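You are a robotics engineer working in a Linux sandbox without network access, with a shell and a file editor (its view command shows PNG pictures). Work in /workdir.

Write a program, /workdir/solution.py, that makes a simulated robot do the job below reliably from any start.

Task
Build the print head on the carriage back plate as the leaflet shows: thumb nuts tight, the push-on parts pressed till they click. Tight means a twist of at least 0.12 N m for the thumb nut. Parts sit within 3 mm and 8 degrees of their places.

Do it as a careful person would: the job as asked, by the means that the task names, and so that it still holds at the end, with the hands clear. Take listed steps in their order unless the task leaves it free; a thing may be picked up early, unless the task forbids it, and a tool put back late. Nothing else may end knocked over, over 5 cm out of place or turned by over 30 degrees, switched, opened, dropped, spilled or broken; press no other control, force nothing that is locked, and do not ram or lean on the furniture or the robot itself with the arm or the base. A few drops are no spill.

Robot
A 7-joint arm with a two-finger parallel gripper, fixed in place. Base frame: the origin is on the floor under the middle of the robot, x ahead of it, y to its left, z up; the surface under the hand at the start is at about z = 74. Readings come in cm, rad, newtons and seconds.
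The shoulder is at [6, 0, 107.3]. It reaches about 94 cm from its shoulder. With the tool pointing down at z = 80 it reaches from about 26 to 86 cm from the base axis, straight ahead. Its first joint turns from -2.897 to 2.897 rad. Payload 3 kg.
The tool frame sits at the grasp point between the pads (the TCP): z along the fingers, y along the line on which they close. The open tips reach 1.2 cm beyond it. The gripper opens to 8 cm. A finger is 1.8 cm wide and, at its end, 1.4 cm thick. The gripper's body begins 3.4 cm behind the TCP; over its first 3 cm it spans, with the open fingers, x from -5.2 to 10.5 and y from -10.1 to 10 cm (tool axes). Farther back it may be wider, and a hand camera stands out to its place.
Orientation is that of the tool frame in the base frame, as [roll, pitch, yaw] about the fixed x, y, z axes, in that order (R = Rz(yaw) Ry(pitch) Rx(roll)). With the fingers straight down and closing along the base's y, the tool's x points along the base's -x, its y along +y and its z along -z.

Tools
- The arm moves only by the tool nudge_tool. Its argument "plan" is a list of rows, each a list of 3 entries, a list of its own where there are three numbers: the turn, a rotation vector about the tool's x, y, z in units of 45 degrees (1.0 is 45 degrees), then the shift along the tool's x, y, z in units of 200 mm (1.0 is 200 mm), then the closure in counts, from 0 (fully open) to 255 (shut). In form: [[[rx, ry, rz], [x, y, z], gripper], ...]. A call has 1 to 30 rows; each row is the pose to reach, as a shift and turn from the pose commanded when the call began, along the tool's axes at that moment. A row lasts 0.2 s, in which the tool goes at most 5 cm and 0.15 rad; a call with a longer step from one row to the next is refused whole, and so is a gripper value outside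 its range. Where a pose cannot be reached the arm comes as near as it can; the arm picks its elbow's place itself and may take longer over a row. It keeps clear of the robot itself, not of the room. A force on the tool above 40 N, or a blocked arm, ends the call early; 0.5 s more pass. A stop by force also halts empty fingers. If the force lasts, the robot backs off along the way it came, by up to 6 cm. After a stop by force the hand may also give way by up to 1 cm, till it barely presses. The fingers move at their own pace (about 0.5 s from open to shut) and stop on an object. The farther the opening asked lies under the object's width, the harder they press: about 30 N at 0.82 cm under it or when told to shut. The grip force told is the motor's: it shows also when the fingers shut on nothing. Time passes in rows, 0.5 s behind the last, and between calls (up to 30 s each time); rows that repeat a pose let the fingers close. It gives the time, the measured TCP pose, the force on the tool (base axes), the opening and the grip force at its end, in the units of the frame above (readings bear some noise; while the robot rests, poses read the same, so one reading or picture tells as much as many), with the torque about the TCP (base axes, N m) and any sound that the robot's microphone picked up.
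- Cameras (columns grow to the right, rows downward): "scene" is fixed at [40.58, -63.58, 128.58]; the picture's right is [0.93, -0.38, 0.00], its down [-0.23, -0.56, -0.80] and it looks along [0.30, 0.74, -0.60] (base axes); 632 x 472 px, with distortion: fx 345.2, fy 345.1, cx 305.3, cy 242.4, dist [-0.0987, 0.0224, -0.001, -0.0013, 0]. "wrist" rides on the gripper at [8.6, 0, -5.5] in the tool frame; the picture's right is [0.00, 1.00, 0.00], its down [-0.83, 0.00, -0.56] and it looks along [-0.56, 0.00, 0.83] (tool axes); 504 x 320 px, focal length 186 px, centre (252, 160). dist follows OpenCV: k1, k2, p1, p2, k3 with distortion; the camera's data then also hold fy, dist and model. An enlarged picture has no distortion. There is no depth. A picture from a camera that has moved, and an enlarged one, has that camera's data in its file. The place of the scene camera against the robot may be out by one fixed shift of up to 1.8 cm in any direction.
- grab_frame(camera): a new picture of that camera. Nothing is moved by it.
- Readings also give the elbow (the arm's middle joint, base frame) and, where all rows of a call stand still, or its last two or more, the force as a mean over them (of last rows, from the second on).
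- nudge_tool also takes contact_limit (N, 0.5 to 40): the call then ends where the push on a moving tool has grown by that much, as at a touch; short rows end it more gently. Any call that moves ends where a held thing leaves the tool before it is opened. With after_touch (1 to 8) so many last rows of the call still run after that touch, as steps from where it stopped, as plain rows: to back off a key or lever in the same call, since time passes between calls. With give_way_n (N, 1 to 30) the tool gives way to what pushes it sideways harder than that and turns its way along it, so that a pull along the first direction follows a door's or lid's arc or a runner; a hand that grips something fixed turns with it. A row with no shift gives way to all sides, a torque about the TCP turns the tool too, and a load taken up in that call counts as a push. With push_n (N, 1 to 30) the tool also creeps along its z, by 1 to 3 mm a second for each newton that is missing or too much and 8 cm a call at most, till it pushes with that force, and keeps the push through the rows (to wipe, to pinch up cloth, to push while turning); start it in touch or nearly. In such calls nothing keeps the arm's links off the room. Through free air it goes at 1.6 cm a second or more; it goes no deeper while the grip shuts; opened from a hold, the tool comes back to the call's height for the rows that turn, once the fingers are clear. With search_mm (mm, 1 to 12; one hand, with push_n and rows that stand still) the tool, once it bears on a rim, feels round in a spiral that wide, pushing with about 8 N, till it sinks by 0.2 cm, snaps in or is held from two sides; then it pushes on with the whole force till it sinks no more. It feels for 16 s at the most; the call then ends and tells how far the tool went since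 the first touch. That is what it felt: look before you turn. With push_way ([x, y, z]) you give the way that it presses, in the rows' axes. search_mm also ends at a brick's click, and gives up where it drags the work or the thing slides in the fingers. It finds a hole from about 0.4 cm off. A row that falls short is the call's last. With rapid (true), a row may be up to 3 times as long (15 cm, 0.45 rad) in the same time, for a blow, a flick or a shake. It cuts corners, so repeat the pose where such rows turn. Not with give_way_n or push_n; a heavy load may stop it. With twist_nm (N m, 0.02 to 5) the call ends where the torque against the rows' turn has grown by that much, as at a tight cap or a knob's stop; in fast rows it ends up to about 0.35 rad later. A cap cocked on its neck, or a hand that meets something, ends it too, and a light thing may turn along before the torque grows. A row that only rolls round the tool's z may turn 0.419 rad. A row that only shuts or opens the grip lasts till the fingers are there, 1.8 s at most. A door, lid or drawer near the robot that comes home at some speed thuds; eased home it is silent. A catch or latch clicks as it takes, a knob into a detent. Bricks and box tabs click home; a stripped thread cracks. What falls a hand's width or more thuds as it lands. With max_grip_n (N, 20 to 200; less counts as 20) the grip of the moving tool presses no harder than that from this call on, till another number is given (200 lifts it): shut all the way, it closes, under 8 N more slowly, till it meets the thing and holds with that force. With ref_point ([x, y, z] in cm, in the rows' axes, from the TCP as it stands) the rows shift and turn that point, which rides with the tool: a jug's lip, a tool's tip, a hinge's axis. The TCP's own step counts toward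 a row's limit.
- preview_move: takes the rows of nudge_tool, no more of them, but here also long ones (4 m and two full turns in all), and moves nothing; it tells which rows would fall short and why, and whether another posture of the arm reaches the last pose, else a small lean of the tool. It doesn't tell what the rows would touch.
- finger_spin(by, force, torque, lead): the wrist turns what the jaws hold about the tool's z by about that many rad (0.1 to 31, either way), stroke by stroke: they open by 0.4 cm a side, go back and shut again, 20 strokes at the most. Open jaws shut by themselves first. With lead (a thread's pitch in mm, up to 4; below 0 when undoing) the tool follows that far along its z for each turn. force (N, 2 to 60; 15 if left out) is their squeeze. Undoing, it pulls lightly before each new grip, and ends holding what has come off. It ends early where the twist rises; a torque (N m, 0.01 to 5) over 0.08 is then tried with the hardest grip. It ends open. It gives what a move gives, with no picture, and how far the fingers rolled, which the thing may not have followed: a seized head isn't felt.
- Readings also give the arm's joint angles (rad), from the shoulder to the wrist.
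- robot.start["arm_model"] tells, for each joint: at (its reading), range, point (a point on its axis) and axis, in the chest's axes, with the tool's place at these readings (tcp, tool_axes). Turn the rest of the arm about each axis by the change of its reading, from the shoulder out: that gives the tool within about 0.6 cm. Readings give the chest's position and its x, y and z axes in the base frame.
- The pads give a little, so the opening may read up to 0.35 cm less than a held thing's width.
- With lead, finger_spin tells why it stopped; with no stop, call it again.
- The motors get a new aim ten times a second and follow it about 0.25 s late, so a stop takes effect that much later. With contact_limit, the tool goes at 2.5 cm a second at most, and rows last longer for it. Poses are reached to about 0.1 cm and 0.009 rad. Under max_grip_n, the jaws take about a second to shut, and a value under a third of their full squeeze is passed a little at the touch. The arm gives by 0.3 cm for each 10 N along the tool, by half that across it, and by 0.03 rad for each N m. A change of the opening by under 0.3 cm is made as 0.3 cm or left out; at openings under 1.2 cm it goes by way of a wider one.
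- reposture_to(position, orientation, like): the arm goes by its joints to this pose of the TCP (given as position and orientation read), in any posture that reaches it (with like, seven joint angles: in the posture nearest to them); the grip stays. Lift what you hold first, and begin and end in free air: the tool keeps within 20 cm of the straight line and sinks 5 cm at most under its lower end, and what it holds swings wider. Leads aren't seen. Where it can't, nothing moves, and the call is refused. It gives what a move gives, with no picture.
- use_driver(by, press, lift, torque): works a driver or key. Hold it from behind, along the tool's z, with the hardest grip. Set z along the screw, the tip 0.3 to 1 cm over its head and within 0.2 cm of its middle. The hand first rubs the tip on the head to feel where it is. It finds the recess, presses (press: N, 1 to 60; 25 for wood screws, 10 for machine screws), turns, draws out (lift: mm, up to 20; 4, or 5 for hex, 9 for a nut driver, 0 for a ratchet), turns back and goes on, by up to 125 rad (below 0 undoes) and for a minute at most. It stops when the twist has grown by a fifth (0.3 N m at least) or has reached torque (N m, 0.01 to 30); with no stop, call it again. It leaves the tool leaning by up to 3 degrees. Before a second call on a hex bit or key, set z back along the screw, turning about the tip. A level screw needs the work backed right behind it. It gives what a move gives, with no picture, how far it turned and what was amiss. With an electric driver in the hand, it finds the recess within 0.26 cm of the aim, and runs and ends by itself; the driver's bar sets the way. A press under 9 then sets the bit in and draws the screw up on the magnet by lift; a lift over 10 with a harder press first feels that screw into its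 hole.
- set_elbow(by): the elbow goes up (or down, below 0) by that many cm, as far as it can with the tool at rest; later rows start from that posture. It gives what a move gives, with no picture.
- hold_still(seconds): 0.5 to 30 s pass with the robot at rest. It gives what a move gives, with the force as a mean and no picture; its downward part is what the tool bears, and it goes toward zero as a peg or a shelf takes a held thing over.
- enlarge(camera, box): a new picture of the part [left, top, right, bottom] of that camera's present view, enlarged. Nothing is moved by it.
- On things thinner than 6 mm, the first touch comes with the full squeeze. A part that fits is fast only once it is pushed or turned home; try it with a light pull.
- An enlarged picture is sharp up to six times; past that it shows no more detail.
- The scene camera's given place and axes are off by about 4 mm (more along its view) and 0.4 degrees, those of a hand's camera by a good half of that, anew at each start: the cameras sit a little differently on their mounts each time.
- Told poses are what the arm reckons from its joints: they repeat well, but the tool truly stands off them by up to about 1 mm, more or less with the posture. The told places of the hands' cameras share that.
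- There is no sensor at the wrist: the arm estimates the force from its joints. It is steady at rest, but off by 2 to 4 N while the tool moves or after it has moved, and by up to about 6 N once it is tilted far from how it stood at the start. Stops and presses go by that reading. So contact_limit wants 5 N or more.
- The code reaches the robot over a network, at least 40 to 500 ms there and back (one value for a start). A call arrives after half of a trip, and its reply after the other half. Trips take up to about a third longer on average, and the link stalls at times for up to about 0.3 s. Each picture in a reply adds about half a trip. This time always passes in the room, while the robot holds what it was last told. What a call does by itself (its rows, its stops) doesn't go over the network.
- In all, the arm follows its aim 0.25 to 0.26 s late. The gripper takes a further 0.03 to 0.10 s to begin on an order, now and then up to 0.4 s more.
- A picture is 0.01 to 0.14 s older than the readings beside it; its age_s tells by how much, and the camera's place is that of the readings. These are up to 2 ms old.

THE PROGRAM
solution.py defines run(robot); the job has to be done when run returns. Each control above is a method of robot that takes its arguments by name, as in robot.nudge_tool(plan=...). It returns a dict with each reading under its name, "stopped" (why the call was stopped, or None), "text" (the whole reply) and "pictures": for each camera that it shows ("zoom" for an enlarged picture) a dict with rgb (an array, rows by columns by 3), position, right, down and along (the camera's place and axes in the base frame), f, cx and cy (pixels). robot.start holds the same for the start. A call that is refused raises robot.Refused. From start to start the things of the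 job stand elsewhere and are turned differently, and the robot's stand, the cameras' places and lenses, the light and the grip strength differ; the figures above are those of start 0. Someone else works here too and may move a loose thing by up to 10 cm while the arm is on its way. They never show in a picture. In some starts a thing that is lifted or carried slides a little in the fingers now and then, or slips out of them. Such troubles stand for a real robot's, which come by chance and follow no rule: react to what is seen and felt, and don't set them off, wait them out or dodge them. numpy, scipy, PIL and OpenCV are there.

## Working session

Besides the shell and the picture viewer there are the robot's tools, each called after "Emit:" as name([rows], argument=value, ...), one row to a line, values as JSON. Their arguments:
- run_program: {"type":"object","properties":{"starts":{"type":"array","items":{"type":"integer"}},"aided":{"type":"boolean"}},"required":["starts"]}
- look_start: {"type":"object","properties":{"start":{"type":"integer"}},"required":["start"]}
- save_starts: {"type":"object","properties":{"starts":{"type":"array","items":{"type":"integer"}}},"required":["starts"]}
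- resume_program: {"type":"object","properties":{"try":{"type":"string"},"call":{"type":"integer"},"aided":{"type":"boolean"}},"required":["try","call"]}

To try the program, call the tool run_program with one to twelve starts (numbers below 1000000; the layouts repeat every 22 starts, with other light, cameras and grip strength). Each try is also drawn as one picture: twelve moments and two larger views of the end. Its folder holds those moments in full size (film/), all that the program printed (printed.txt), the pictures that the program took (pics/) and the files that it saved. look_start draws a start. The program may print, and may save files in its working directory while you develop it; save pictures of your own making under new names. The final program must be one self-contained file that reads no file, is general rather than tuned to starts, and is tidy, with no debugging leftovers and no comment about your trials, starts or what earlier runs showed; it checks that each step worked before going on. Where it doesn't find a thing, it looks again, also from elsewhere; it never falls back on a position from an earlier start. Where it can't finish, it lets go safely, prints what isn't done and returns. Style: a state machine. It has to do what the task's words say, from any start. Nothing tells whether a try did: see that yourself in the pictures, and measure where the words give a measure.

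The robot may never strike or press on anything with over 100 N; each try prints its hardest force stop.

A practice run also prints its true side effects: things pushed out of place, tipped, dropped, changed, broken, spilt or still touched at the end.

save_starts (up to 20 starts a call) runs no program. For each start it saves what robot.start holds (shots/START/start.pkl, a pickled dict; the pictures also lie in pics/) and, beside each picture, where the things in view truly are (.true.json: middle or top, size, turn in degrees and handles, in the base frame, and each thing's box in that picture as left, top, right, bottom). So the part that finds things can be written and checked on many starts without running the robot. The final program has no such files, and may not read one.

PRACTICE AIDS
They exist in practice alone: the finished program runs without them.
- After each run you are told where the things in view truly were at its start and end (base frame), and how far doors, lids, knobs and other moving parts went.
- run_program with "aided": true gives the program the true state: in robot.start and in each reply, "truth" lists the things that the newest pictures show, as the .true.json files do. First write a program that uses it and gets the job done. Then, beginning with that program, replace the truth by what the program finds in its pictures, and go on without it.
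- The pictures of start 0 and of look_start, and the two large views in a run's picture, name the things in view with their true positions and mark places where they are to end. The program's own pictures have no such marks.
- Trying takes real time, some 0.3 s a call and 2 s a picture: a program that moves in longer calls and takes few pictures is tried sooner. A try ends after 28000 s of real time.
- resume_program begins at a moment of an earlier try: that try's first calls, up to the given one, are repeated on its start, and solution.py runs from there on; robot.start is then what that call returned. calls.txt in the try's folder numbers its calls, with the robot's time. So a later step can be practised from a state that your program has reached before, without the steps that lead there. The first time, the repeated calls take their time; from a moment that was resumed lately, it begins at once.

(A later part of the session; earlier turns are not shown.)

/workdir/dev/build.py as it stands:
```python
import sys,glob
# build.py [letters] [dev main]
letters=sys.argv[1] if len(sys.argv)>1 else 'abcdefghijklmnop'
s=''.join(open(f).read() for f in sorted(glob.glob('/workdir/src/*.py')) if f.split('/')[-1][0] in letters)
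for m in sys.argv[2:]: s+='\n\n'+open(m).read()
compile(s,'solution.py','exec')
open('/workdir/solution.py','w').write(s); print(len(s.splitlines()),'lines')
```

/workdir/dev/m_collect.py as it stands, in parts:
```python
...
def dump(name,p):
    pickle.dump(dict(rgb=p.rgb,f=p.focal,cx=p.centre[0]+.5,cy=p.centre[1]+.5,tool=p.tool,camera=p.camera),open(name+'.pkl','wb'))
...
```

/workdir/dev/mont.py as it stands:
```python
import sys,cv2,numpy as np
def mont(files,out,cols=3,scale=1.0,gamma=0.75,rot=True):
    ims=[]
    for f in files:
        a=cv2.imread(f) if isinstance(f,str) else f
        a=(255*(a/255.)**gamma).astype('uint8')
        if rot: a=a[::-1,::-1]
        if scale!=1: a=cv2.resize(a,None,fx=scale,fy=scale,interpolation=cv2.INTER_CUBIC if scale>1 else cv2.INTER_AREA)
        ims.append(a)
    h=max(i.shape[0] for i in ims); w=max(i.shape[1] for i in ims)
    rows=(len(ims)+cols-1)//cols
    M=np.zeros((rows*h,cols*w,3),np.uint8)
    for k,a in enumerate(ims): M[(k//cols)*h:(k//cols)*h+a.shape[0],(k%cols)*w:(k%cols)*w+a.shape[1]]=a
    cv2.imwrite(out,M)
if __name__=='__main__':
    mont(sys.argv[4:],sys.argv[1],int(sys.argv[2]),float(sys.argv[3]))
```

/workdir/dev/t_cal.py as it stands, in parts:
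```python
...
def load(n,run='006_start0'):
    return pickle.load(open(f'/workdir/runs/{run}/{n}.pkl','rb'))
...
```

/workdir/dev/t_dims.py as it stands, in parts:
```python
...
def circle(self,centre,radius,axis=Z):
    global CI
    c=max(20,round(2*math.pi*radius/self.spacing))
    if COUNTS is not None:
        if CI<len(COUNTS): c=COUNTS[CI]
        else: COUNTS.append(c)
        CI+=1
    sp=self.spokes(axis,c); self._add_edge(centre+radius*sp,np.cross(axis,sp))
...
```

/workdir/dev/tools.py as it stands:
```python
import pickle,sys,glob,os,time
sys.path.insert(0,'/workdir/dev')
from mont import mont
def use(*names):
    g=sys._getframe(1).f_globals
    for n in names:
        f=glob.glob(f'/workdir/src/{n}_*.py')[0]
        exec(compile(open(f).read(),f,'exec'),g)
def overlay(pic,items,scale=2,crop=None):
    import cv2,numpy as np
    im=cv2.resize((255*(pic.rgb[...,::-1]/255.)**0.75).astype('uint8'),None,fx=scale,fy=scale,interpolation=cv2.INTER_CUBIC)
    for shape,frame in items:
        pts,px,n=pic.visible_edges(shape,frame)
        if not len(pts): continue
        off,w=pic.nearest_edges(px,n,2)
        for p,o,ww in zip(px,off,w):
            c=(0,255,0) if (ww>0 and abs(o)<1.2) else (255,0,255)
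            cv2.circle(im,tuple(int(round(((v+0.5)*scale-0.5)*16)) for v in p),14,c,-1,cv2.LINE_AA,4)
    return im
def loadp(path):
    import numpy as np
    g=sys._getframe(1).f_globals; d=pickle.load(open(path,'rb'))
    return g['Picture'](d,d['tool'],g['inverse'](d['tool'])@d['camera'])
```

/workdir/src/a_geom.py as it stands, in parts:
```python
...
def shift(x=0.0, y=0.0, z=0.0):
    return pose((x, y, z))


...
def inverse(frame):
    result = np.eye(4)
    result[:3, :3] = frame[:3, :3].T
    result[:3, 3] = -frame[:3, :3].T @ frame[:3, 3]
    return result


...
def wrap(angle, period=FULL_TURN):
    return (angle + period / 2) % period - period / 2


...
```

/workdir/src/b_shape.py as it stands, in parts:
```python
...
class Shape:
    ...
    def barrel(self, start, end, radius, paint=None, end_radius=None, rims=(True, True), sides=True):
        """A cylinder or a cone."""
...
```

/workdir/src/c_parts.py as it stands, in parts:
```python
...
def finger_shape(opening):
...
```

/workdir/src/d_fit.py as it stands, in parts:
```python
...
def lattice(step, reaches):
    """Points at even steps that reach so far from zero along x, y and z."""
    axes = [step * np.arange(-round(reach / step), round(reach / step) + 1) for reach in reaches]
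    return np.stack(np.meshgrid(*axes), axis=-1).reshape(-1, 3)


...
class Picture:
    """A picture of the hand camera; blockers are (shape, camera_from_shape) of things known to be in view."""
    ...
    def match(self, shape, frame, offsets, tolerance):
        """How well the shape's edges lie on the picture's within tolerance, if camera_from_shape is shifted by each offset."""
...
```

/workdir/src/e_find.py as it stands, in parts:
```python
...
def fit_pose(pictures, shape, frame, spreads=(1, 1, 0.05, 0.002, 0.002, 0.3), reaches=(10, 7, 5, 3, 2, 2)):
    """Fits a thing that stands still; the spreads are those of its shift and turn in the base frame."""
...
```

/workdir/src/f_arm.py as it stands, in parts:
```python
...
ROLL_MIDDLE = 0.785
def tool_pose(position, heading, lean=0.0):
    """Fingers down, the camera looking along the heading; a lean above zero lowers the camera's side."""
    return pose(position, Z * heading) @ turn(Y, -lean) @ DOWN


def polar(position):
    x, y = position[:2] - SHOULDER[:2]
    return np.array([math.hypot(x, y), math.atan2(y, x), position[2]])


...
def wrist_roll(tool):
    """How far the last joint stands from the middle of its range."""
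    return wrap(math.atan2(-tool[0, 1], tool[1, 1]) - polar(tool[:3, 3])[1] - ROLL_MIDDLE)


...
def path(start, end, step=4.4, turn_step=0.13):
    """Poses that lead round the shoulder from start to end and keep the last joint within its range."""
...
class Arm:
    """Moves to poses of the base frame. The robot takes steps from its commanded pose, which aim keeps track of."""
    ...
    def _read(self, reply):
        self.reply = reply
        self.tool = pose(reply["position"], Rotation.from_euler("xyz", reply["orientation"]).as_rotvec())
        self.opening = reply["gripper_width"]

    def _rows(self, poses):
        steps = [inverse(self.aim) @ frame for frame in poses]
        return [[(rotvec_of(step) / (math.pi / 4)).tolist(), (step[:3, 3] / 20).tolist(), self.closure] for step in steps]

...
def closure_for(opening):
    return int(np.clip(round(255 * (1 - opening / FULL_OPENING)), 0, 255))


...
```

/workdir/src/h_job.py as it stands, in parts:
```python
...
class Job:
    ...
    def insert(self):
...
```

View /tmp/m.png

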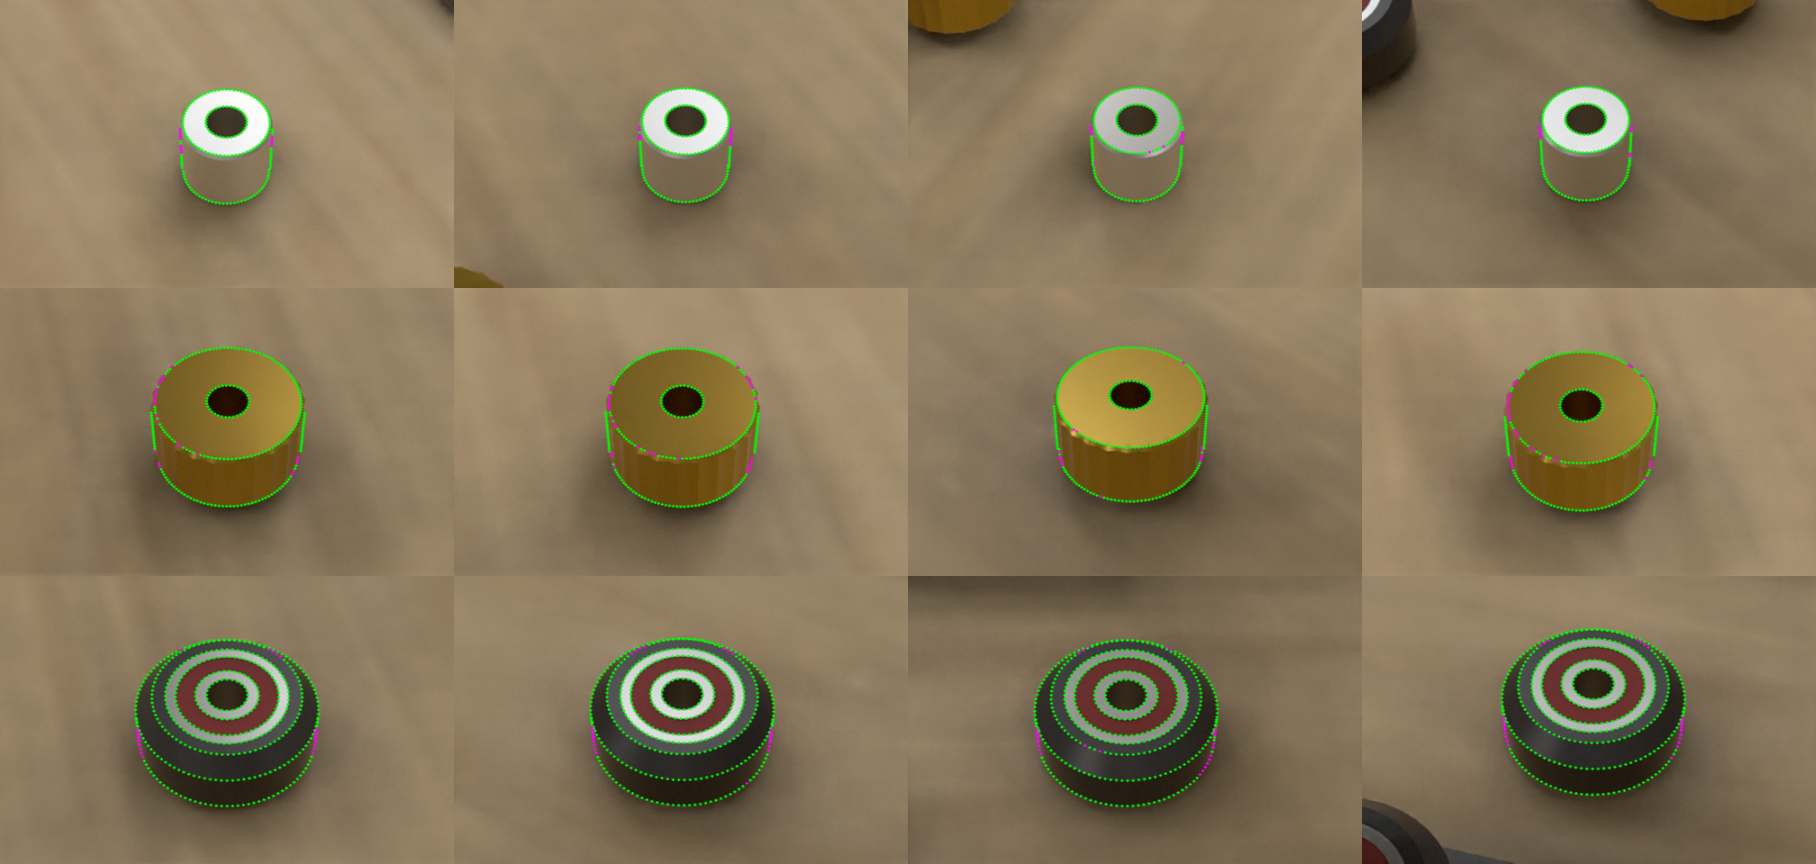

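```bash
cd /workdir && sed -n '204,208p' runs/012_start0/calls.txt && cat > dev/m_screw.py <<'E'
import pickle,time
def run(robot):
    arm=Arm(robot); t0=time.time()
    def say(tag):
        r=arm.reply
        print(tag,f"t={r['time_s']:.1f}",np.round(arm.tool[:3,3],2),'roll',round(wrist_roll(arm.tool),3),'w',r['gripper_width'],r['grasp_force'],'F',r['ft_force'],'T',r['wrist_torque'],'q',r['joint angles'][2],r['joint angles'][6],{k:v for k,v in r.items() if 'sound' in k or 'heard' in k},(r['stopped'] or '')[:70],round(time.time()-t0),flush=True)
    say('start'); arm.closure=255
    centre=np.array([63.98,21.1]); z=arm.tool[2,3]; az=polar(arm.tool[:3,3])[1]
    def at(roll,h): return tool_pose((*centre,h),az+ROLL_MIDDLE+roll)
    def send(items,**o):
        rows=[]
        for p,c in items:
            arm.closure=c; rows+=arm._rows([p])
        arm._read(robot.nudge_tool(plan=rows,**o)); arm.aim=items[-1][0]
        if arm.reply['stopped']: arm.aim=arm.tool
    def rolls(a,b): return np.linspace(a,b,math.ceil(abs(a-b)/.41)+1)[1:]
    # pin direction: world (63.9,18.2) -> -y ; fingers along tool y
    def clear(roll): return abs(wrap(az+ROLL_MIDDLE+roll+math.pi/2+math.pi/2,math.pi))
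    hi=max(r for r in np.arange(1,2.55,.02) if clear(r)>.6); lo=min(r for r in np.arange(-2.55,-1,.02) if clear(r)>.6)
    print('range',hi,lo)
    r0=wrist_roll(arm.tool); centre=arm.tool[:2,3].copy(); OPEN=closure_for(2.6)
    total=0
    def shot(n):
        d=robot.enlarge(camera='wrist',box=[210,130,294,183])['pictures']['zoom']; pickle.dump((d,arm.tool),open(f's{n}.pkl','wb'))
    for k in range(13):
        first=[(at(r0,z),255)] if k==0 else [(at(hi,z),OPEN),(at(hi,z),OPEN),(at(hi,z),255)]
        a=r0 if k==0 else hi
        if k==0: centre=np.array([63.98,21.1]); first=[(at(r0,z),255)]
        try: send(first+[(at(r,z),255) for r in rolls(a,lo)],twist_nm=.15)
        except robot.Refused as e: print('refused',e); return
        now=wrist_roll(arm.tool); total+=a-now; say(f'fwd{k} total {total:.1f}'); stopped=arm.reply['stopped']
        if stopped:
            print(arm.reply['text']); arm._read(robot.hold_still(seconds=.5)); say('held')
        top=79.1+1.45
        if stopped:
            send([(arm.aim,OPEN)]); say('opened')
            send([(at(now,top),OPEN)]+[(at(r,top),OPEN) for r in rolls(now,hi)])
        else: send([(at(lo,z),OPEN),(at(lo,top),OPEN)]+[(at(r,top),OPEN) for r in rolls(lo,hi)])
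        say('back'); shot(k)
        z=max(80.04-total/6.283*.09+.2,79.1+.65)
        if total>70: break
E
python3 dev/build.py abcdef dev/m_screw.py
```

```text
204 282.9 s enlarge
205 283.8 s nudge_tool
206 286.7 s nudge_tool
207 349.5 s finger_spin
208 418.5 s finger_spin
1015 lines
```

Emit:
resume_program(try="012_start0", call=206)

```text
start 0: the program ran to its end; ended at 372 s after 47 calls; force stops 0; side effects: none; picture: runs/013_start0/film.png
truly, at the start (base frame, cm): wheel spacer middle [65.1, 37.4, 74.5], turned 125.0 degrees; carriage wheel middle [71.0, 15.3, 74.5], turned 64.0 degrees; wheel spacer middle [50.1, 25.6, 74.5], turned -38.0 degrees; carriage wheel middle [70.8, 36.2, 74.5], turned -80.0 degrees; carriage wheel middle [63.9, 29.5, 74.5], turned -84.0 degrees; wheel spacer middle [51.2, 7.8, 74.5], turned -139.0 degrees; carriage wheel middle [68.6, 19.9, 74.5], turned -171.0 degrees; carriage front plate middle [61.5, -7.8, 75.4], turned -106.0 degrees; hot end middle [76.7, 2.1, 75.1], turned -21.0 degrees; hot end fan middle [69.0, 4.1, 74.5], turned 12.0 degrees; thumb nut middle [61.0, 35.8, 74.6], turned -86.0 degrees; thumb nut middle [46.1, 27.1, 74.6], turned 101.0 degrees; thumb nut middle [75.8, 12.3, 74.6], turned -102.0 degrees; thumb nut middle [74.1, 42.4, 74.6], turned 163.0 degrees; hot end clamp middle [75.4, 26.8, 74.5], turned 32.0 degrees; fan shroud middle [76.5, 17.4, 76.3], turned -87.0 degrees
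truly, at the end (base frame, cm): wheel spacer middle [64.0, 11.9, 75.5], turned 126.0 degrees; carriage wheel middle [64.1, 21.1, 76.5], turned -95.0 degrees; carriage wheel middle [64.0, 11.9, 76.5], turned -54.0 degrees; wheel spacer middle [64.1, 21.1, 75.5], turned -143.0 degrees; carriage wheel middle [58.0, 10.9, 76.5], turned -127.0 degrees; carriage front plate middle [60.6, 16.5, 78.4], turned -90.0 degrees; hot end middle [76.7, 2.1, 75.1], turned -21.0 degrees; hot end fan middle [69.0, 4.1, 74.5], turned 12.0 degrees; thumb nut middle [64.1, 21.1, 78.8], turned -77.0 degrees; thumb nut middle [46.1, 27.1, 74.6], turned 101.0 degrees; thumb nut middle [75.8, 12.3, 74.6], turned -102.0 degrees; thumb nut middle [74.1, 42.4, 74.6], turned 163.0 degrees; hot end clamp middle [75.4, 26.8, 74.5], turned 32.0 degrees; fan shroud middle [76.5, 17.4, 76.3], turned -87.0 degrees; fan guard middle [40.6, 18.2, 74.4], turned -84.0 degrees; yellow air duct middle [76.0, -10.5, 75.1], turned -17.0 degrees
 [31.0, 4.12, 127.81]
joints allow a turn about the tool's z of: [4.712, -2.094]
chest position: [0.01, -0.02, 107.29]
chest axes: [[1.0, 0.0, 0.0], [0.0, 1.0, 0.0], [0.0, 0.0, 1.0]]
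stopped in row 4: the torque grew by the amount asked; the commanded pose is now the measured one
held t=342.6 [64.05 21.08 79.88] roll 1.364 w 1.89 29.8 F [0.5, -0.5, 1.6] T [0.03, 0.05, 0.09] q 0.272 -1.96 {}  157
opened t=343.6 [64.05 21.08 79.88] roll 1.364 w 2.58 0.0 F [0.6, -0.7, 1.6] T [0.02, 0.02, 0.07] q 0.272 -1.96 {}  159
back t=344.6 [63.91 21.11 80.52] roll 1.398 w 2.58 0.1 F [0.1, -0.4, 0.8] T [0.0, 0.04, 0.06] q 0.284 -1.991 {}  159
fwd9 total 28.1 t=348.8 [64.01 21.1  79.88] roll -2.556 w 1.89 29.7 F [1.1, 0.3, 1.2] T [-0.09, -0.01, 0.1] q -0.463 1.457 {}  178
back t=351.8 [63.91 21.09 80.57] roll 1.403 w 2.58 0.1 F [-0.3, -0.1, 2.1] T [0.06, -0.06, 0.04] q 0.267 -2.002 {}  180
fwd10 total 32.1 t=355.4 [63.99 21.08 79.78] roll -2.551 w 1.9 29.9 F [0.5, -0.5, 0.6] T [0.08, -0.06, 0.06] q -0.469 1.447 {}  196
back t=358.6 [63.98 21.03 80.54] roll 1.403 w 2.62 0.1 F [0.2, -0.5, -0.4] T [0.11, -0.06, 0.07] q 0.26 -2.004 {}  198
fwd11 total 36.0 t=362.3 [63.99 21.13 79.8 ] roll -2.553 w 1.89 30.0 F [-0.5, -1.3, 1.8] T [0.13, -0.06, 0.02] q -0.499 1.426 {}  215
back t=365.6 [63.98 21.09 80.54] roll 1.402 w 2.58 0.2 F [-0.8, -1.6, 0.3] T [0.09, -0.19, 0.04] q 0.239 -2.026 {}  220
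fwd12 total 37.5 t=368.3 [63.98 21.12 79.78] roll -0.063 w 1.89 29.9 F [-0.5, 0.2, 0.8] T [0.17, -0.06, 0.09] q -0.028 -0.747 {} stopped in row 9: the torque grew by the amount asked; the commanded p 231
time_s: 368.3
position: [63.98, 21.12, 79.78]
orientation: [-3.142, 0.004, -2.07]
ft_force: [-0.5, 0.2, 0.8]
wrist_torque: [0.17, -0.06, 0.09]
gripper_width: 1.89
grasp_force: 29.9
joint angles: [0.377, 0.621, -0.028, 1.946, 0.035, 0.572, -0.747]
elbow: [29.4, 8.98, 128.2]
joints allow a turn about the tool's z of: [3.316, -3.491]
chest position: [0.01, -0.02, 107.29]
chest axes: [[1.0, 0.0, 0.0], [0.0, 1.0, 0.0001], [0.0, -0.0001, 1.0]]
stopped in row 9: the torque grew by the amount asked; the commanded pose is now the measured one
held t=369.3 [63.98 21.12 79.78] roll -0.063 w 1.89 30.1 F [-0.3, -0.2, 0.8] T [0.11, -0.11, 0.11] q -0.026 -0.745 {}  235
opened t=370.6 [63.98 21.12 79.78] roll -0.063 w 2.58 0.1 F [-0.2, -0.5, 0.9] T [0.12, -0.1, 0.08] q -0.026 -0.745 {}  237
back t=372.2 [63.97 21.03 80.53] roll 1.405 w 2.58 0.0 F [-0.6, -1.2, -0.5] T [0.1, -0.1, 0.04] q 0.265 -2.004 {}  238
```

```bash
cd /workdir; grep -E "^(start|range|fwd|back|held|opened)" runs/013_start0/printed.txt | cut -c1-230; python3 - <<'E'
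import sys,pickle,cv2,numpy as np; sys.path.insert(0,'/workdir/dev')
from mont import mont
ims=[pickle.load(open(f'/workdir/runs/013_start0/s{i}.pkl','rb'))[0]['rgb'][...,::-1].copy() for i in range(12)]
mont(ims,'/tmp/m.png',4,.8,0.7,True)
E
```

```text
start t=286.7 [63.96 21.05 80.02] roll -0.079 w 1.89 30.0 F [-0.5, 0.3, 3.0] T [-0.07, -0.09, 0.12] q 0.044 -0.675 {} stopped in row 12: the force on the tool changed by as much as was ask 0
range 1.4000000000000004 -2.55
fwd0 total 2.5 t=289.3 [63.94 21.18 80.06] roll -2.546 w 1.89 30.4 F [-0.2, 3.6, 0.2] T [-0.05, -0.02, 0.14] q -0.405 1.482 {}  13
back t=292.5 [63.93 21.   80.49] roll 1.409 w 2.58 0.0 F [-0.9, -1.3, -0.4] T [0.21, -0.06, 0.09] q 0.318 -1.976 {}  16
fwd1 total 6.4 t=296.1 [63.99 21.12 80.14] roll -2.555 w 1.9 30.5 F [-0.8, 0.3, -0.6] T [0.09, -0.17, -0.06] q -0.433 1.48 {}  35
back t=299.3 [63.94 21.12 80.53] roll 1.407 w 2.62 0.1 F [1.1, -0.4, 1.5] T [0.05, 0.06, -0.02] q 0.314 -1.977 {}  38
fwd2 total 6.6 t=301.3 [63.94 21.13 80.19] roll 1.236 w 1.89 30.2 F [0.0, 0.7, -0.3] T [0.12, -0.07, -0.05] q 0.284 -1.824 {} stopped in row 4: the torque grew by the amount asked; the commanded p 45
held t=302.4 [63.94 21.12 80.19] roll 1.236 w 1.89 30.4 F [-0.2, 0.5, -0.2] T [0.14, -0.05, -0.04] q 0.284 -1.824 {}  48
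opened t=303.7 [63.94 21.12 80.19] roll 1.236 w 2.58 0.0 F [0.0, -0.2, -0.3] T [0.13, -0.04, -0.03] q 0.284 -1.824 {}  50
back t=304.7 [63.98 21.09 80.55] roll 1.402 w 2.58 0.1 F [0.3, 0.1, 0.1] T [-0.08, -0.02, 0.1] q 0.323 -1.976 {}  50
fwd3 total 10.5 t=308.3 [63.96 21.11 80.13] roll -2.555 w 1.9 29.7 F [-1.0, 0.6, 0.2] T [0.04, -0.21, -0.08] q -0.424 1.477 {}  67
back t=311.5 [63.93 21.07 80.55] roll 1.41 w 2.62 0.1 F [-0.9, -1.1, 0.0] T [0.06, -0.13, 0.08] q 0.328 -1.97 {}  71
fwd4 total 14.5 t=315.1 [64.02 21.11 80.08] roll -2.553 w 1.89 29.8 F [0.3, 0.6, 0.3] T [-0.04, -0.06, 0.08] q -0.44 1.466 {}  85
back t=318.2 [63.89 21.12 80.54] roll 1.408 w 2.58 0.0 F [0.3, -0.5, 0.6] T [0.15, -0.07, 0.06] q 0.316 -1.977 {}  88
fwd5 total 18.4 t=321.8 [63.98 21.11 80.03] roll -2.553 w 1.9 30.2 F [-0.5, 0.0, 1.0] T [0.24, -0.16, -0.03] q -0.454 1.457 {}  103
back t=324.8 [63.93 21.04 80.55] roll 1.413 w 2.62 0.1 F [0.1, 0.0, 0.1] T [0.06, 0.06, 0.01] q 0.307 -1.995 {}  106
fwd6 total 22.4 t=329.3 [63.99 21.13 79.93] roll -2.552 w 1.89 29.7 F [0.3, 0.8, 0.7] T [-0.01, -0.14, -0.01] q -0.463 1.45 {}  126
back t=332.4 [63.99 21.1  80.56] roll 1.409 w 2.58 0.0 F [0.3, -1.0, 0.0] T [0.09, -0.07, -0.09] q 0.293 -1.995 {}  129
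fwd7 total 24.1 t=335.6 [63.99 21.14 79.88] roll -0.342 w 1.9 30.0 F [-0.5, 1.1, 0.4] T [-0.03, -0.13, -0.05] q -0.045 -0.476 {} stopped in row 9: the torque grew by the amount asked; the commanded p 141
held t=336.7 [64.   21.1  79.88] roll -0.341 w 1.9 30.0 F [-0.6, 0.7, 0.4] T [-0.03, -0.11, -0.08] q -0.045 -0.476 {}  144
opened t=337.7 [64.   21.1  79.88] roll -0.341 w 2.62 0.1 F [-0.5, 0.4, 0.5] T [-0.02, -0.09, -0.06] q -0.045 -0.476 {}  146
back t=339.4 [64.03 21.06 80.6 ] roll 1.406 w 2.62 0.1 F [0.9, -1.3, 0.3] T [0.24, 0.0, -0.09] q 0.283 -2.002 {}  147
fwd8 total 24.2 t=341.6 [64.05 21.08 79.88] roll 1.366 w 1.89 30.1 F [0.6, -0.7, 1.6] T [0.02, 0.03, 0.1] q 0.274 -1.962 {} stopped in row 4: the torque grew by the amount asked; the commanded p 153
held t=342.6 [64.05 21.08 79.88] roll 1.364 w 1.89 29.8 F [0.5, -0.5, 1.6] T [0.03, 0.05, 0.09] q 0.272 -1.96 {}  157
opened t=343.6 [64.05 21.08 79.88] roll 1.364 w 2.58 0.0 F [0.6, -0.7, 1.6] T [0.02, 0.02, 0.07] q 0.272 -1.96 {}  159
back t=344.6 [63.91 21.11 80.52] roll 1.398 w 2.58 0.1 F [0.1, -0.4, 0.8] T [0.0, 0.04, 0.06] q 0.284 -1.991 {}  159
fwd9 total 28.1 t=348.8 [64.01 21.1  79.88] roll -2.556 w 1.89 29.7 F [1.1, 0.3, 1.2] T [-0.09, -0.01, 0.1] q -0.463 1.457 {}  178
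back t=351.8 [63.91 21.09 80.57] roll 1.403 w 2.58 0.1 F [-0.3, -0.1, 2.1] T [0.06, -0.06, 0.04] q 0.267 -2.002 {}  180
fwd10 total 32.1 t=355.4 [63.99 21.08 79.78] roll -2.551 w 1.9 29.9 F [0.5, -0.5, 0.6] T [0.08, -0.06, 0.06] q -0.469 1.447 {}  196
back t=358.6 [63.98 21.03 80.54] roll 1.403 w 2.62 0.1 F [0.2, -0.5, -0.4] T [0.11, -0.06, 0.07] q 0.26 -2.004 {}  198
fwd11 total 36.0 t=362.3 [63.99 21.13 79.8 ] roll -2.553 w 1.89 30.0 F [-0.5, -1.3, 1.8] T [0.13, -0.06, 0.02] q -0.499 1.426 {}  215
back t=365.6 [63.98 21.09 80.54] roll 1.402 w 2.58 0.2 F [-0.8, -1.6, 0.3] T [0.09, -0.19, 0.04] q 0.239 -2.026 {}  220
fwd12 total 37.5 t=368.3 [63.98 21.12 79.78] roll -0.063 w 1.89 29.9 F [-0.5, 0.2, 0.8] T [0.17, -0.06, 0.09] q -0.028 -0.747 {} stopped in row 9: the torque grew by the amount asked; the commanded p 231
held t=369.3 [63.98 21.12 79.78] roll -0.063 w 1.89 30.1 F [-0.3, -0.2, 0.8] T [0.11, -0.11, 0.11] q -0.026 -0.745 {}  235
opened t=370.6 [63.98 21.12 79.78] roll -0.063 w 2.58 0.1 F [-0.2, -0.5, 0.9] T [0.12, -0.1, 0.08] q -0.026 -0.745 {}  237
back t=372.2 [63.97 21.03 80.53] roll 1.405 w 2.58 0.0 F [-0.6, -1.2, -0.5] T [0.1, -0.1, 0.04] q 0.265 -2.004 {}  238
```

View /tmp/m.png

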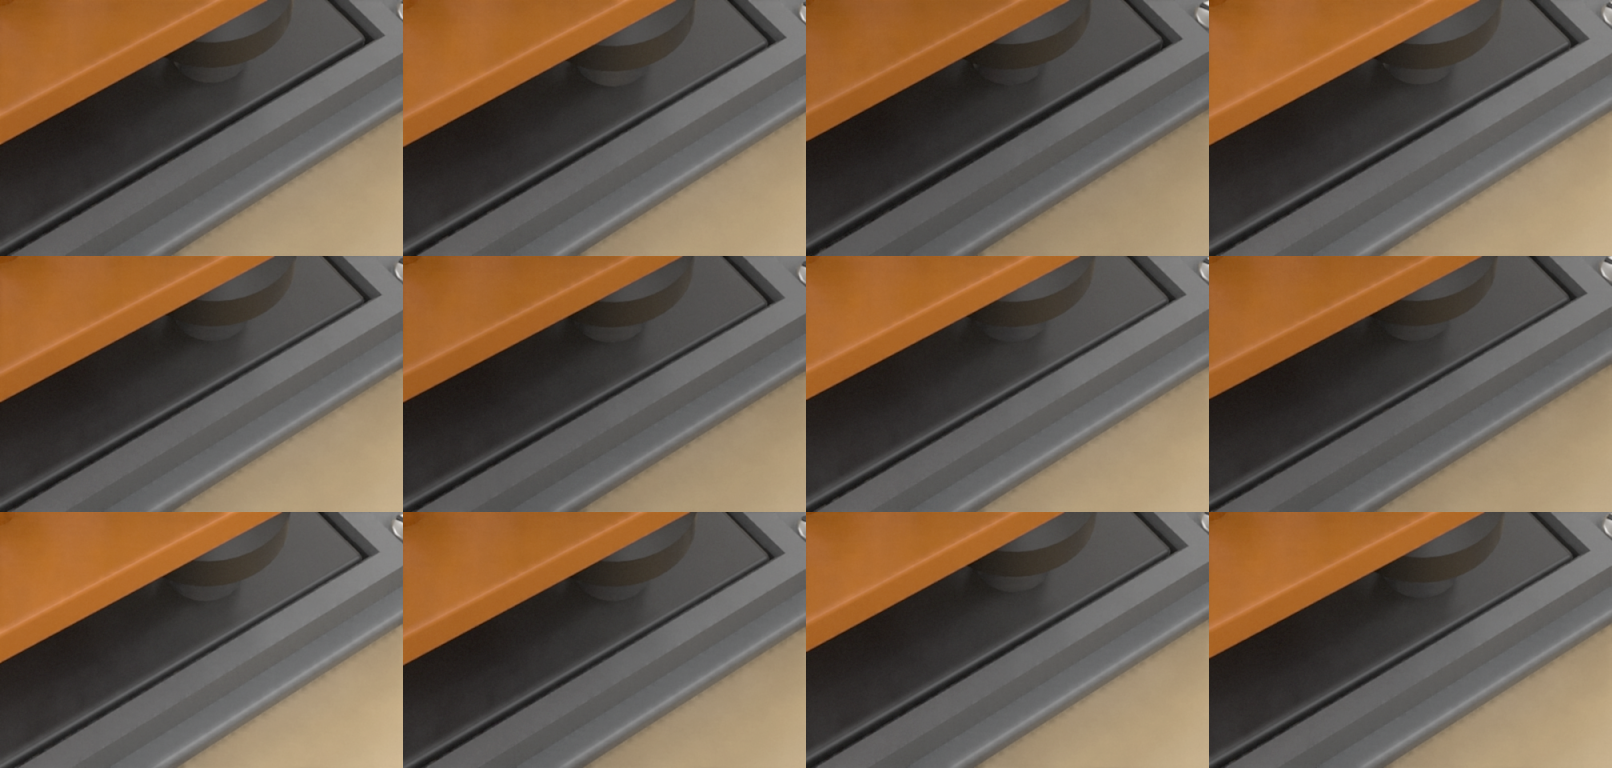

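```bash
cd /workdir && python3 - <<'E'
s=open('dev/m_screw.py').read()
s=s.replace('box=[210,130,294,183]','box=[210,200,294,253]').replace('twist_nm=.15','twist_nm=.3').replace('range(13)','range(17)')
s=s.replace("print(arm.reply['text']); arm._read","stops+=1; print([l for l in arm.reply['text'].split('\\n')[11:]]); arm._read").replace("total=0\n","total=0; stops=0\n").replace("if total>70: break","if total>62 or stops>3: break")
open('dev/m_screw.py','w').write(s)
E
python3 dev/build.py abcdef dev/m_screw.py
```

```text
1015 lines
```

Emit:
resume_program(try="012_start0", call=206)

```text
start 0: the program ran to its end; ended at 396 s after 53 calls; force stops 0; side effects: none; picture: runs/014_start0/film.png
truly, at the start (base frame, cm): wheel spacer middle [65.1, 37.4, 74.5], turned 125.0 degrees; carriage wheel middle [71.0, 15.3, 74.5], turned 64.0 degrees; wheel spacer middle [50.1, 25.6, 74.5], turned -38.0 degrees; carriage wheel middle [70.8, 36.2, 74.5], turned -80.0 degrees; carriage wheel middle [63.9, 29.5, 74.5], turned -84.0 degrees; wheel spacer middle [51.2, 7.8, 74.5], turned -139.0 degrees; carriage wheel middle [68.6, 19.9, 74.5], turned -171.0 degrees; carriage front plate middle [61.5, -7.8, 75.4], turned -106.0 degrees; hot end middle [76.7, 2.1, 75.1], turned -21.0 degrees; hot end fan middle [69.0, 4.1, 74.5], turned 12.0 degrees; thumb nut middle [61.0, 35.8, 74.6], turned -86.0 degrees; thumb nut middle [46.1, 27.1, 74.6], turned 101.0 degrees; thumb nut middle [75.8, 12.3, 74.6], turned -102.0 degrees; thumb nut middle [74.1, 42.4, 74.6], turned 163.0 degrees; hot end clamp middle [75.4, 26.8, 74.5], turned 32.0 degrees; fan shroud middle [76.5, 17.4, 76.3], turned -87.0 degrees
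truly, at the end (base frame, cm): wheel spacer middle [64.0, 11.9, 75.5], turned 128.0 degrees; carriage wheel middle [64.0, 21.1, 76.5], turned -95.0 degrees; carriage wheel middle [64.0, 11.9, 76.5], turned -52.0 degrees; wheel spacer middle [64.0, 21.1, 75.5], turned -144.0 degrees; carriage wheel middle [57.9, 10.9, 76.5], turned -123.0 degrees; carriage front plate middle [60.5, 16.5, 78.4], turned -90.0 degrees; hot end middle [76.7, 2.1, 75.1], turned -21.0 degrees; hot end fan middle [69.0, 4.1, 74.5], turned 12.0 degrees; thumb nut middle [64.0, 21.1, 78.8], turned -102.0 degrees; thumb nut middle [46.1, 27.1, 74.6], turned 101.0 degrees; thumb nut middle [75.8, 12.3, 74.6], turned -102.0 degrees; thumb nut middle [74.1, 42.4, 74.6], turned 163.0 degrees; hot end clamp middle [75.4, 26.8, 74.5], turned 32.0 degrees; fan shroud middle [76.5, 17.4, 76.3], turned -87.0 degrees; fan guard middle [40.6, 18.2, 74.4], turned -84.0 degrees; yellow air duct middle [76.0, -10.5, 75.1], turned -17.0 degrees
2, 0.08] q 0.021 -1.197 {}  229
opened t=370.4 [63.98 21.04 79.76] roll 0.427 w 2.58 0.1 F [-0.7, -0.4, 0.8] T [0.08, -0.17, 0.05] q 0.023 -1.197 {}  233
back t=371.8 [63.96 21.16 80.55] roll 1.41 w 2.58 0.0 F [-1.2, -1.5, 0.6] T [-0.01, -0.22, 0.05] q 0.222 -2.039 {}  234
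fwd12 total 45.1 t=375.6 [63.97 21.17 79.76] roll -0.68 w 1.9 29.7 F [-0.3, -1.1, 1.7] T [0.17, -0.01, 0.07] q -0.188 -0.239 {} stopped in row 10: the torque grew by the amount asked; the commanded  246
['chest axes: [[1.0, 0.0, 0.0], [0.0, 1.0, 0.0001], [0.0, -0.0001, 1.0]]', 'stopped in row 10: the torque grew by the amount asked; the commanded pose is now the measured one']
held t=376.6 [63.98 21.16 79.76] roll -0.679 w 1.9 29.8 F [-0.2, -1.5, 1.3] T [0.04, -0.08, 0.06] q -0.188 -0.239 {}  250
opened t=377.6 [63.97 21.16 79.75] roll -0.679 w 2.6 0.1 F [-0.3, -1.5, 1.2] T [0.1, -0.08, 0.07] q -0.188 -0.239 {}  252
back t=379.6 [64.   21.08 80.58] roll 1.409 w 2.6 0.1 F [-1.4, -1.2, 0.0] T [0.13, -0.12, -0.08] q 0.213 -2.053 {}  253
fwd13 total 45.5 t=381.8 [64.05 21.06 79.73] roll 0.971 w 1.89 29.8 F [0.3, -0.6, 0.2] T [0.1, -0.01, 0.05] q 0.136 -1.662 {} stopped in row 5: the torque grew by the amount asked; the commanded p 258
['chest axes: [[1.0, 0.0001, 0.0], [-0.0001, 1.0, 0.0], [0.0, 0.0, 1.0]]', 'stopped in row 5: the torque grew by the amount asked; the commanded pose is now the measured one']
held t=382.9 [64.06 21.05 79.73] roll 0.971 w 1.89 30.1 F [-0.5, -0.6, 0.3] T [0.13, -0.02, 0.02] q 0.136 -1.662 {}  262
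opened t=384.2 [64.06 21.05 79.73] roll 0.971 w 2.58 0.1 F [-0.7, -1.0, 0.2] T [0.13, -0.03, 0.0] q 0.136 -1.662 {}  263
back t=385.4 [63.97 21.08 80.51] roll 1.404 w 2.58 0.1 F [0.6, -0.5, 0.6] T [-0.08, -0.01, 0.02] q 0.227 -2.035 {}  264
fwd14 total 49.1 t=390.7 [64.   21.12 79.78] roll -2.187 w 1.89 29.2 F [-0.1, -0.4, 1.9] T [0.16, -0.08, 0.03] q -0.454 1.089 {} stopped in row 13: the torque grew by the amount asked; the commanded  281
['chest axes: [[1.0, 0.0, 0.0], [0.0, 1.0, 0.0001], [0.0, -0.0001, 1.0]]', 'stopped in row 13: the torque grew by the amount asked; the commanded pose is now the measured one']
held t=391.7 [64.   21.13 79.78] roll -2.185 w 1.89 30.7 F [0.1, -1.6, 1.9] T [0.0, -0.09, 0.06] q -0.454 1.087 {}  285
opened t=392.9 [63.99 21.14 79.78] roll -2.185 w 2.58 0.1 F [0.0, -0.7, 1.8] T [0.02, -0.09, 0.04] q -0.454 1.087 {}  288
back t=395.6 [63.96 21.13 80.52] roll 1.405 w 2.58 0.1 F [-1.2, -2.1, -0.1] T [0.3, -0.27, 0.08] q 0.209 -2.044 {}  289
```

```bash
cd /workdir; grep -vE "^(back)" runs/014_start0/printed.txt | cut -c1-200
```

```text
start t=286.7 [63.96 21.05 80.02] roll -0.079 w 1.89 30.0 F [-0.5, 0.3, 3.0] T [-0.07, -0.09, 0.12] q 0.044 -0.675 {} stopped in row 12: the force on the tool changed by as much as was ask 0
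range 1.4000000000000004 -2.55
fwd0 total 2.5 t=288.9 [63.92 21.18 80.06] roll -2.549 w 1.89 30.4 F [1.2, 3.0, -0.9] T [-0.05, -0.06, 0.02] q -0.407 1.485 {}  9
fwd1 total 6.4 t=295.7 [63.98 21.13 80.15] roll -2.557 w 1.9 30.5 F [-0.3, 0.1, 1.0] T [0.1, -0.26, -0.07] q -0.426 1.485 {}  26
fwd2 total 10.4 t=302.4 [63.96 21.14 80.1 ] roll -2.557 w 1.89 30.2 F [0.5, -0.8, 1.9] T [0.09, -0.03, 0.09] q -0.442 1.478 {}  44
fwd3 total 14.3 t=311.1 [63.93 21.13 80.08] roll -2.555 w 1.9 30.2 F [0.4, 0.8, 0.7] T [-0.07, -0.08, 0.1] q -0.454 1.459 {}  64
fwd4 total 18.3 t=317.9 [63.97 21.08 80.  ] roll -2.552 w 1.89 29.7 F [-0.5, -0.2, 0.3] T [0.06, -0.14, -0.04] q -0.443 1.464 {}  84
fwd5 total 22.2 t=324.8 [64.01 21.09 79.96] roll -2.554 w 1.9 30.7 F [0.4, 0.7, 0.2] T [-0.01, 0.06, 0.01] q -0.452 1.459 {}  102
fwd6 total 26.2 t=332.0 [63.98 21.14 79.91] roll -2.557 w 1.89 29.9 F [-1.0, 1.4, 0.4] T [-0.04, -0.12, -0.01] q -0.487 1.442 {}  123
fwd7 total 30.2 t=340.4 [64.   21.09 79.84] roll -2.554 w 1.9 30.0 F [-0.8, -0.5, 0.5] T [0.19, -0.1, 0.07] q -0.489 1.436 {}  150
fwd8 total 34.1 t=347.3 [64.   21.1  79.81] roll -2.558 w 1.89 30.2 F [-0.2, -0.8, 0.4] T [0.01, -0.15, 0.03] q -0.508 1.422 {}  173
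fwd9 total 38.1 t=354.5 [63.99 21.1  79.74] roll -2.557 w 1.89 29.9 F [-0.5, -1.2, 1.2] T [0.11, -0.24, 0.03] q -0.511 1.426 {}  195
fwd10 total 42.0 t=362.4 [63.92 21.1  79.77] roll -2.554 w 1.89 30.1 F [-0.1, -1.8, 1.6] T [0.12, -0.04, -0.02] q -0.539 1.396 {}  215
fwd11 total 43.0 t=368.1 [63.98 21.04 79.76] roll 0.427 w 1.89 30.3 F [-0.7, 0.0, 0.9] T [0.04, -0.21, 0.11] q 0.021 -1.197 {} stopped in row 6: the torque grew by the amount asked; the commanded p 22
['chest axes: [[1.0, 0.0001, 0.0], [-0.0001, 1.0, 0.0], [0.0, 0.0, 1.0]]', 'stopped in row 6: the torque grew by the amount asked; the commanded pose is now the measured one']
held t=369.3 [63.98 21.04 79.76] roll 0.427 w 1.89 29.8 F [-0.8, -0.2, 0.8] T [0.05, -0.2, 0.08] q 0.021 -1.197 {}  229
opened t=370.4 [63.98 21.04 79.76] roll 0.427 w 2.58 0.1 F [-0.7, -0.4, 0.8] T [0.08, -0.17, 0.05] q 0.023 -1.197 {}  233
fwd12 total 45.1 t=375.6 [63.97 21.17 79.76] roll -0.68 w 1.9 29.7 F [-0.3, -1.1, 1.7] T [0.17, -0.01, 0.07] q -0.188 -0.239 {} stopped in row 10: the torque grew by the amount asked; the commanded  2
['chest axes: [[1.0, 0.0, 0.0], [0.0, 1.0, 0.0001], [0.0, -0.0001, 1.0]]', 'stopped in row 10: the torque grew by the amount asked; the commanded pose is now the measured one']
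held t=376.6 [63.98 21.16 79.76] roll -0.679 w 1.9 29.8 F [-0.2, -1.5, 1.3] T [0.04, -0.08, 0.06] q -0.188 -0.239 {}  250
opened t=377.6 [63.97 21.16 79.75] roll -0.679 w 2.6 0.1 F [-0.3, -1.5, 1.2] T [0.1, -0.08, 0.07] q -0.188 -0.239 {}  252
fwd13 total 45.5 t=381.8 [64.05 21.06 79.73] roll 0.971 w 1.89 29.8 F [0.3, -0.6, 0.2] T [0.1, -0.01, 0.05] q 0.136 -1.662 {} stopped in row 5: the torque grew by the amount asked; the commanded p 258
['chest axes: [[1.0, 0.0001, 0.0], [-0.0001, 1.0, 0.0], [0.0, 0.0, 1.0]]', 'stopped in row 5: the torque grew by the amount asked; the commanded pose is now the measured one']
held t=382.9 [64.06 21.05 79.73] roll 0.971 w 1.89 30.1 F [-0.5, -0.6, 0.3] T [0.13, -0.02, 0.02] q 0.136 -1.662 {}  262
opened t=384.2 [64.06 21.05 79.73] roll 0.971 w 2.58 0.1 F [-0.7, -1.0, 0.2] T [0.13, -0.03, 0.0] q 0.136 -1.662 {}  263
fwd14 total 49.1 t=390.7 [64.   21.12 79.78] roll -2.187 w 1.89 29.2 F [-0.1, -0.4, 1.9] T [0.16, -0.08, 0.03] q -0.454 1.089 {} stopped in row 13: the torque grew by the amount asked; the commanded  
['chest axes: [[1.0, 0.0, 0.0], [0.0, 1.0, 0.0001], [0.0, -0.0001, 1.0]]', 'stopped in row 13: the torque grew by the amount asked; the commanded pose is now the measured one']
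held t=391.7 [64.   21.13 79.78] roll -2.185 w 1.89 30.7 F [0.1, -1.6, 1.9] T [0.0, -0.09, 0.06] q -0.454 1.087 {}  285
opened t=392.9 [63.99 21.14 79.78] roll -2.185 w 2.58 0.1 F [0.0, -0.7, 1.8] T [0.02, -0.09, 0.04] q -0.454 1.087 {}  288
```

```bash
cd /workdir && cat > dev/t_nut.py <<'E'
import sys; sys.path.insert(0,'/workdir/dev')
from tools import *
use('a','b','c','d','e')
s=Shape(.06); s.barrel((0,0,.35),(0,0,1.25),1.0,rims=(False,False)); s.circle(Z*1.3,.275); s.circle(Z*1.3,.955); s.circle(Z*.31,.98)
mount=np.load('/workdir/dev/mount0.npy')
ims=[]
for i in range(15):
    d,tool=pickle.load(open(f'/workdir/runs/{sys.argv[1]}/s{i}.pkl','rb'))
    p=Picture(d,tool,mount,[(finger_shape(2.6),inverse(mount))])
    back=inverse(p.camera); F=shift(64.02,21.1,78.3); off=lattice(.04,(0.08,0.08,.6))
    sc=p.match(s,back@F,off@back[:3,:3].T,.04); F=shift(*off[sc.argmax()])@F
    f=fit_pose([p],s,F,(.1,.1,.1,.01,.01,.001),(5,4,3,2,2))
    print(i,round(f.share,2),f.frame[:3,3].round(3),'z if centred',round(f.frame[2,3]+0,3),(f.frame[2,3]-0.70*((f.frame[:2,3]-(64.02,21.1))@tool[:2,0])).round(3))
    ims.append(overlay(p,[(s,back@f.frame)],.75))
mont(ims,'/tmp/m.png',5,1,1)
E
python3 dev/t_nut.py 014_start0
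```

```text
0 0.86 [63.939 21.219 78.681] z if centred 78.681 78.775
1 0.87 [63.957 21.217 78.602] z if centred 78.602 78.684
2 0.9 [63.918 21.139 78.532] z if centred 78.532 78.606
3 0.93 [64.03  21.21  78.501] z if centred 78.501 78.539
4 0.92 [63.961 21.187 78.466] z if centred 78.466 78.535
5 0.91 [64.016 21.236 78.426] z if centred 78.426 78.482
6 0.93 [63.96  21.186 78.369] z if centred 78.369 78.437
7 0.94 [64.004 21.191 78.33 ] z if centred 78.33 78.375
8 0.92 [64.035 21.203 78.291] z if centred 78.291 78.323
9 0.94 [63.99  21.209 78.179] z if centred 78.179 78.24
10 0.94 [63.952 21.194 78.225] z if centred 78.225 78.302
11 0.95 [64.026 21.238 78.233] z if centred 78.233 78.284
12 0.98 [64.018 21.211 78.244] z if centred 78.244 78.289
13 0.94 [64.023 21.168 78.233] z if centred 78.233 78.258
14 0.93 [64.014 21.205 78.206] z if centred 78.206 78.251
```

View /tmp/m.png

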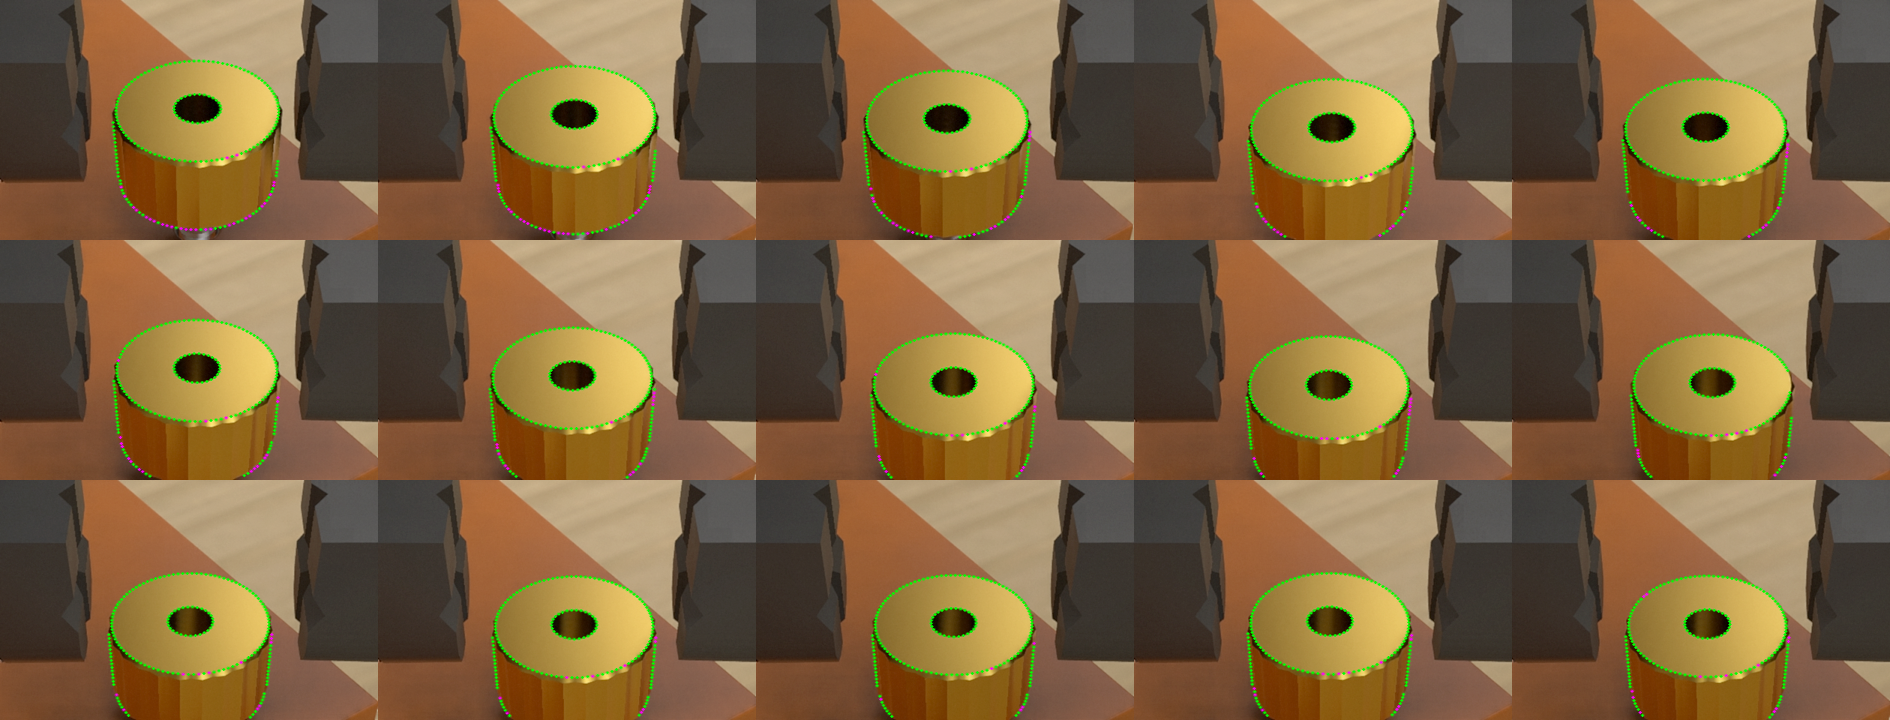

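```bash
cd /workdir
python3 -c "
import cv2
a=cv2.imread('runs/012_start0/map.png'); cv2.imwrite('/tmp/m.png',cv2.resize(a[100:540,120:520],None,fx=2.2,fy=2.2,interpolation=cv2.INTER_NEAREST))"
```

```text
(no output)
```

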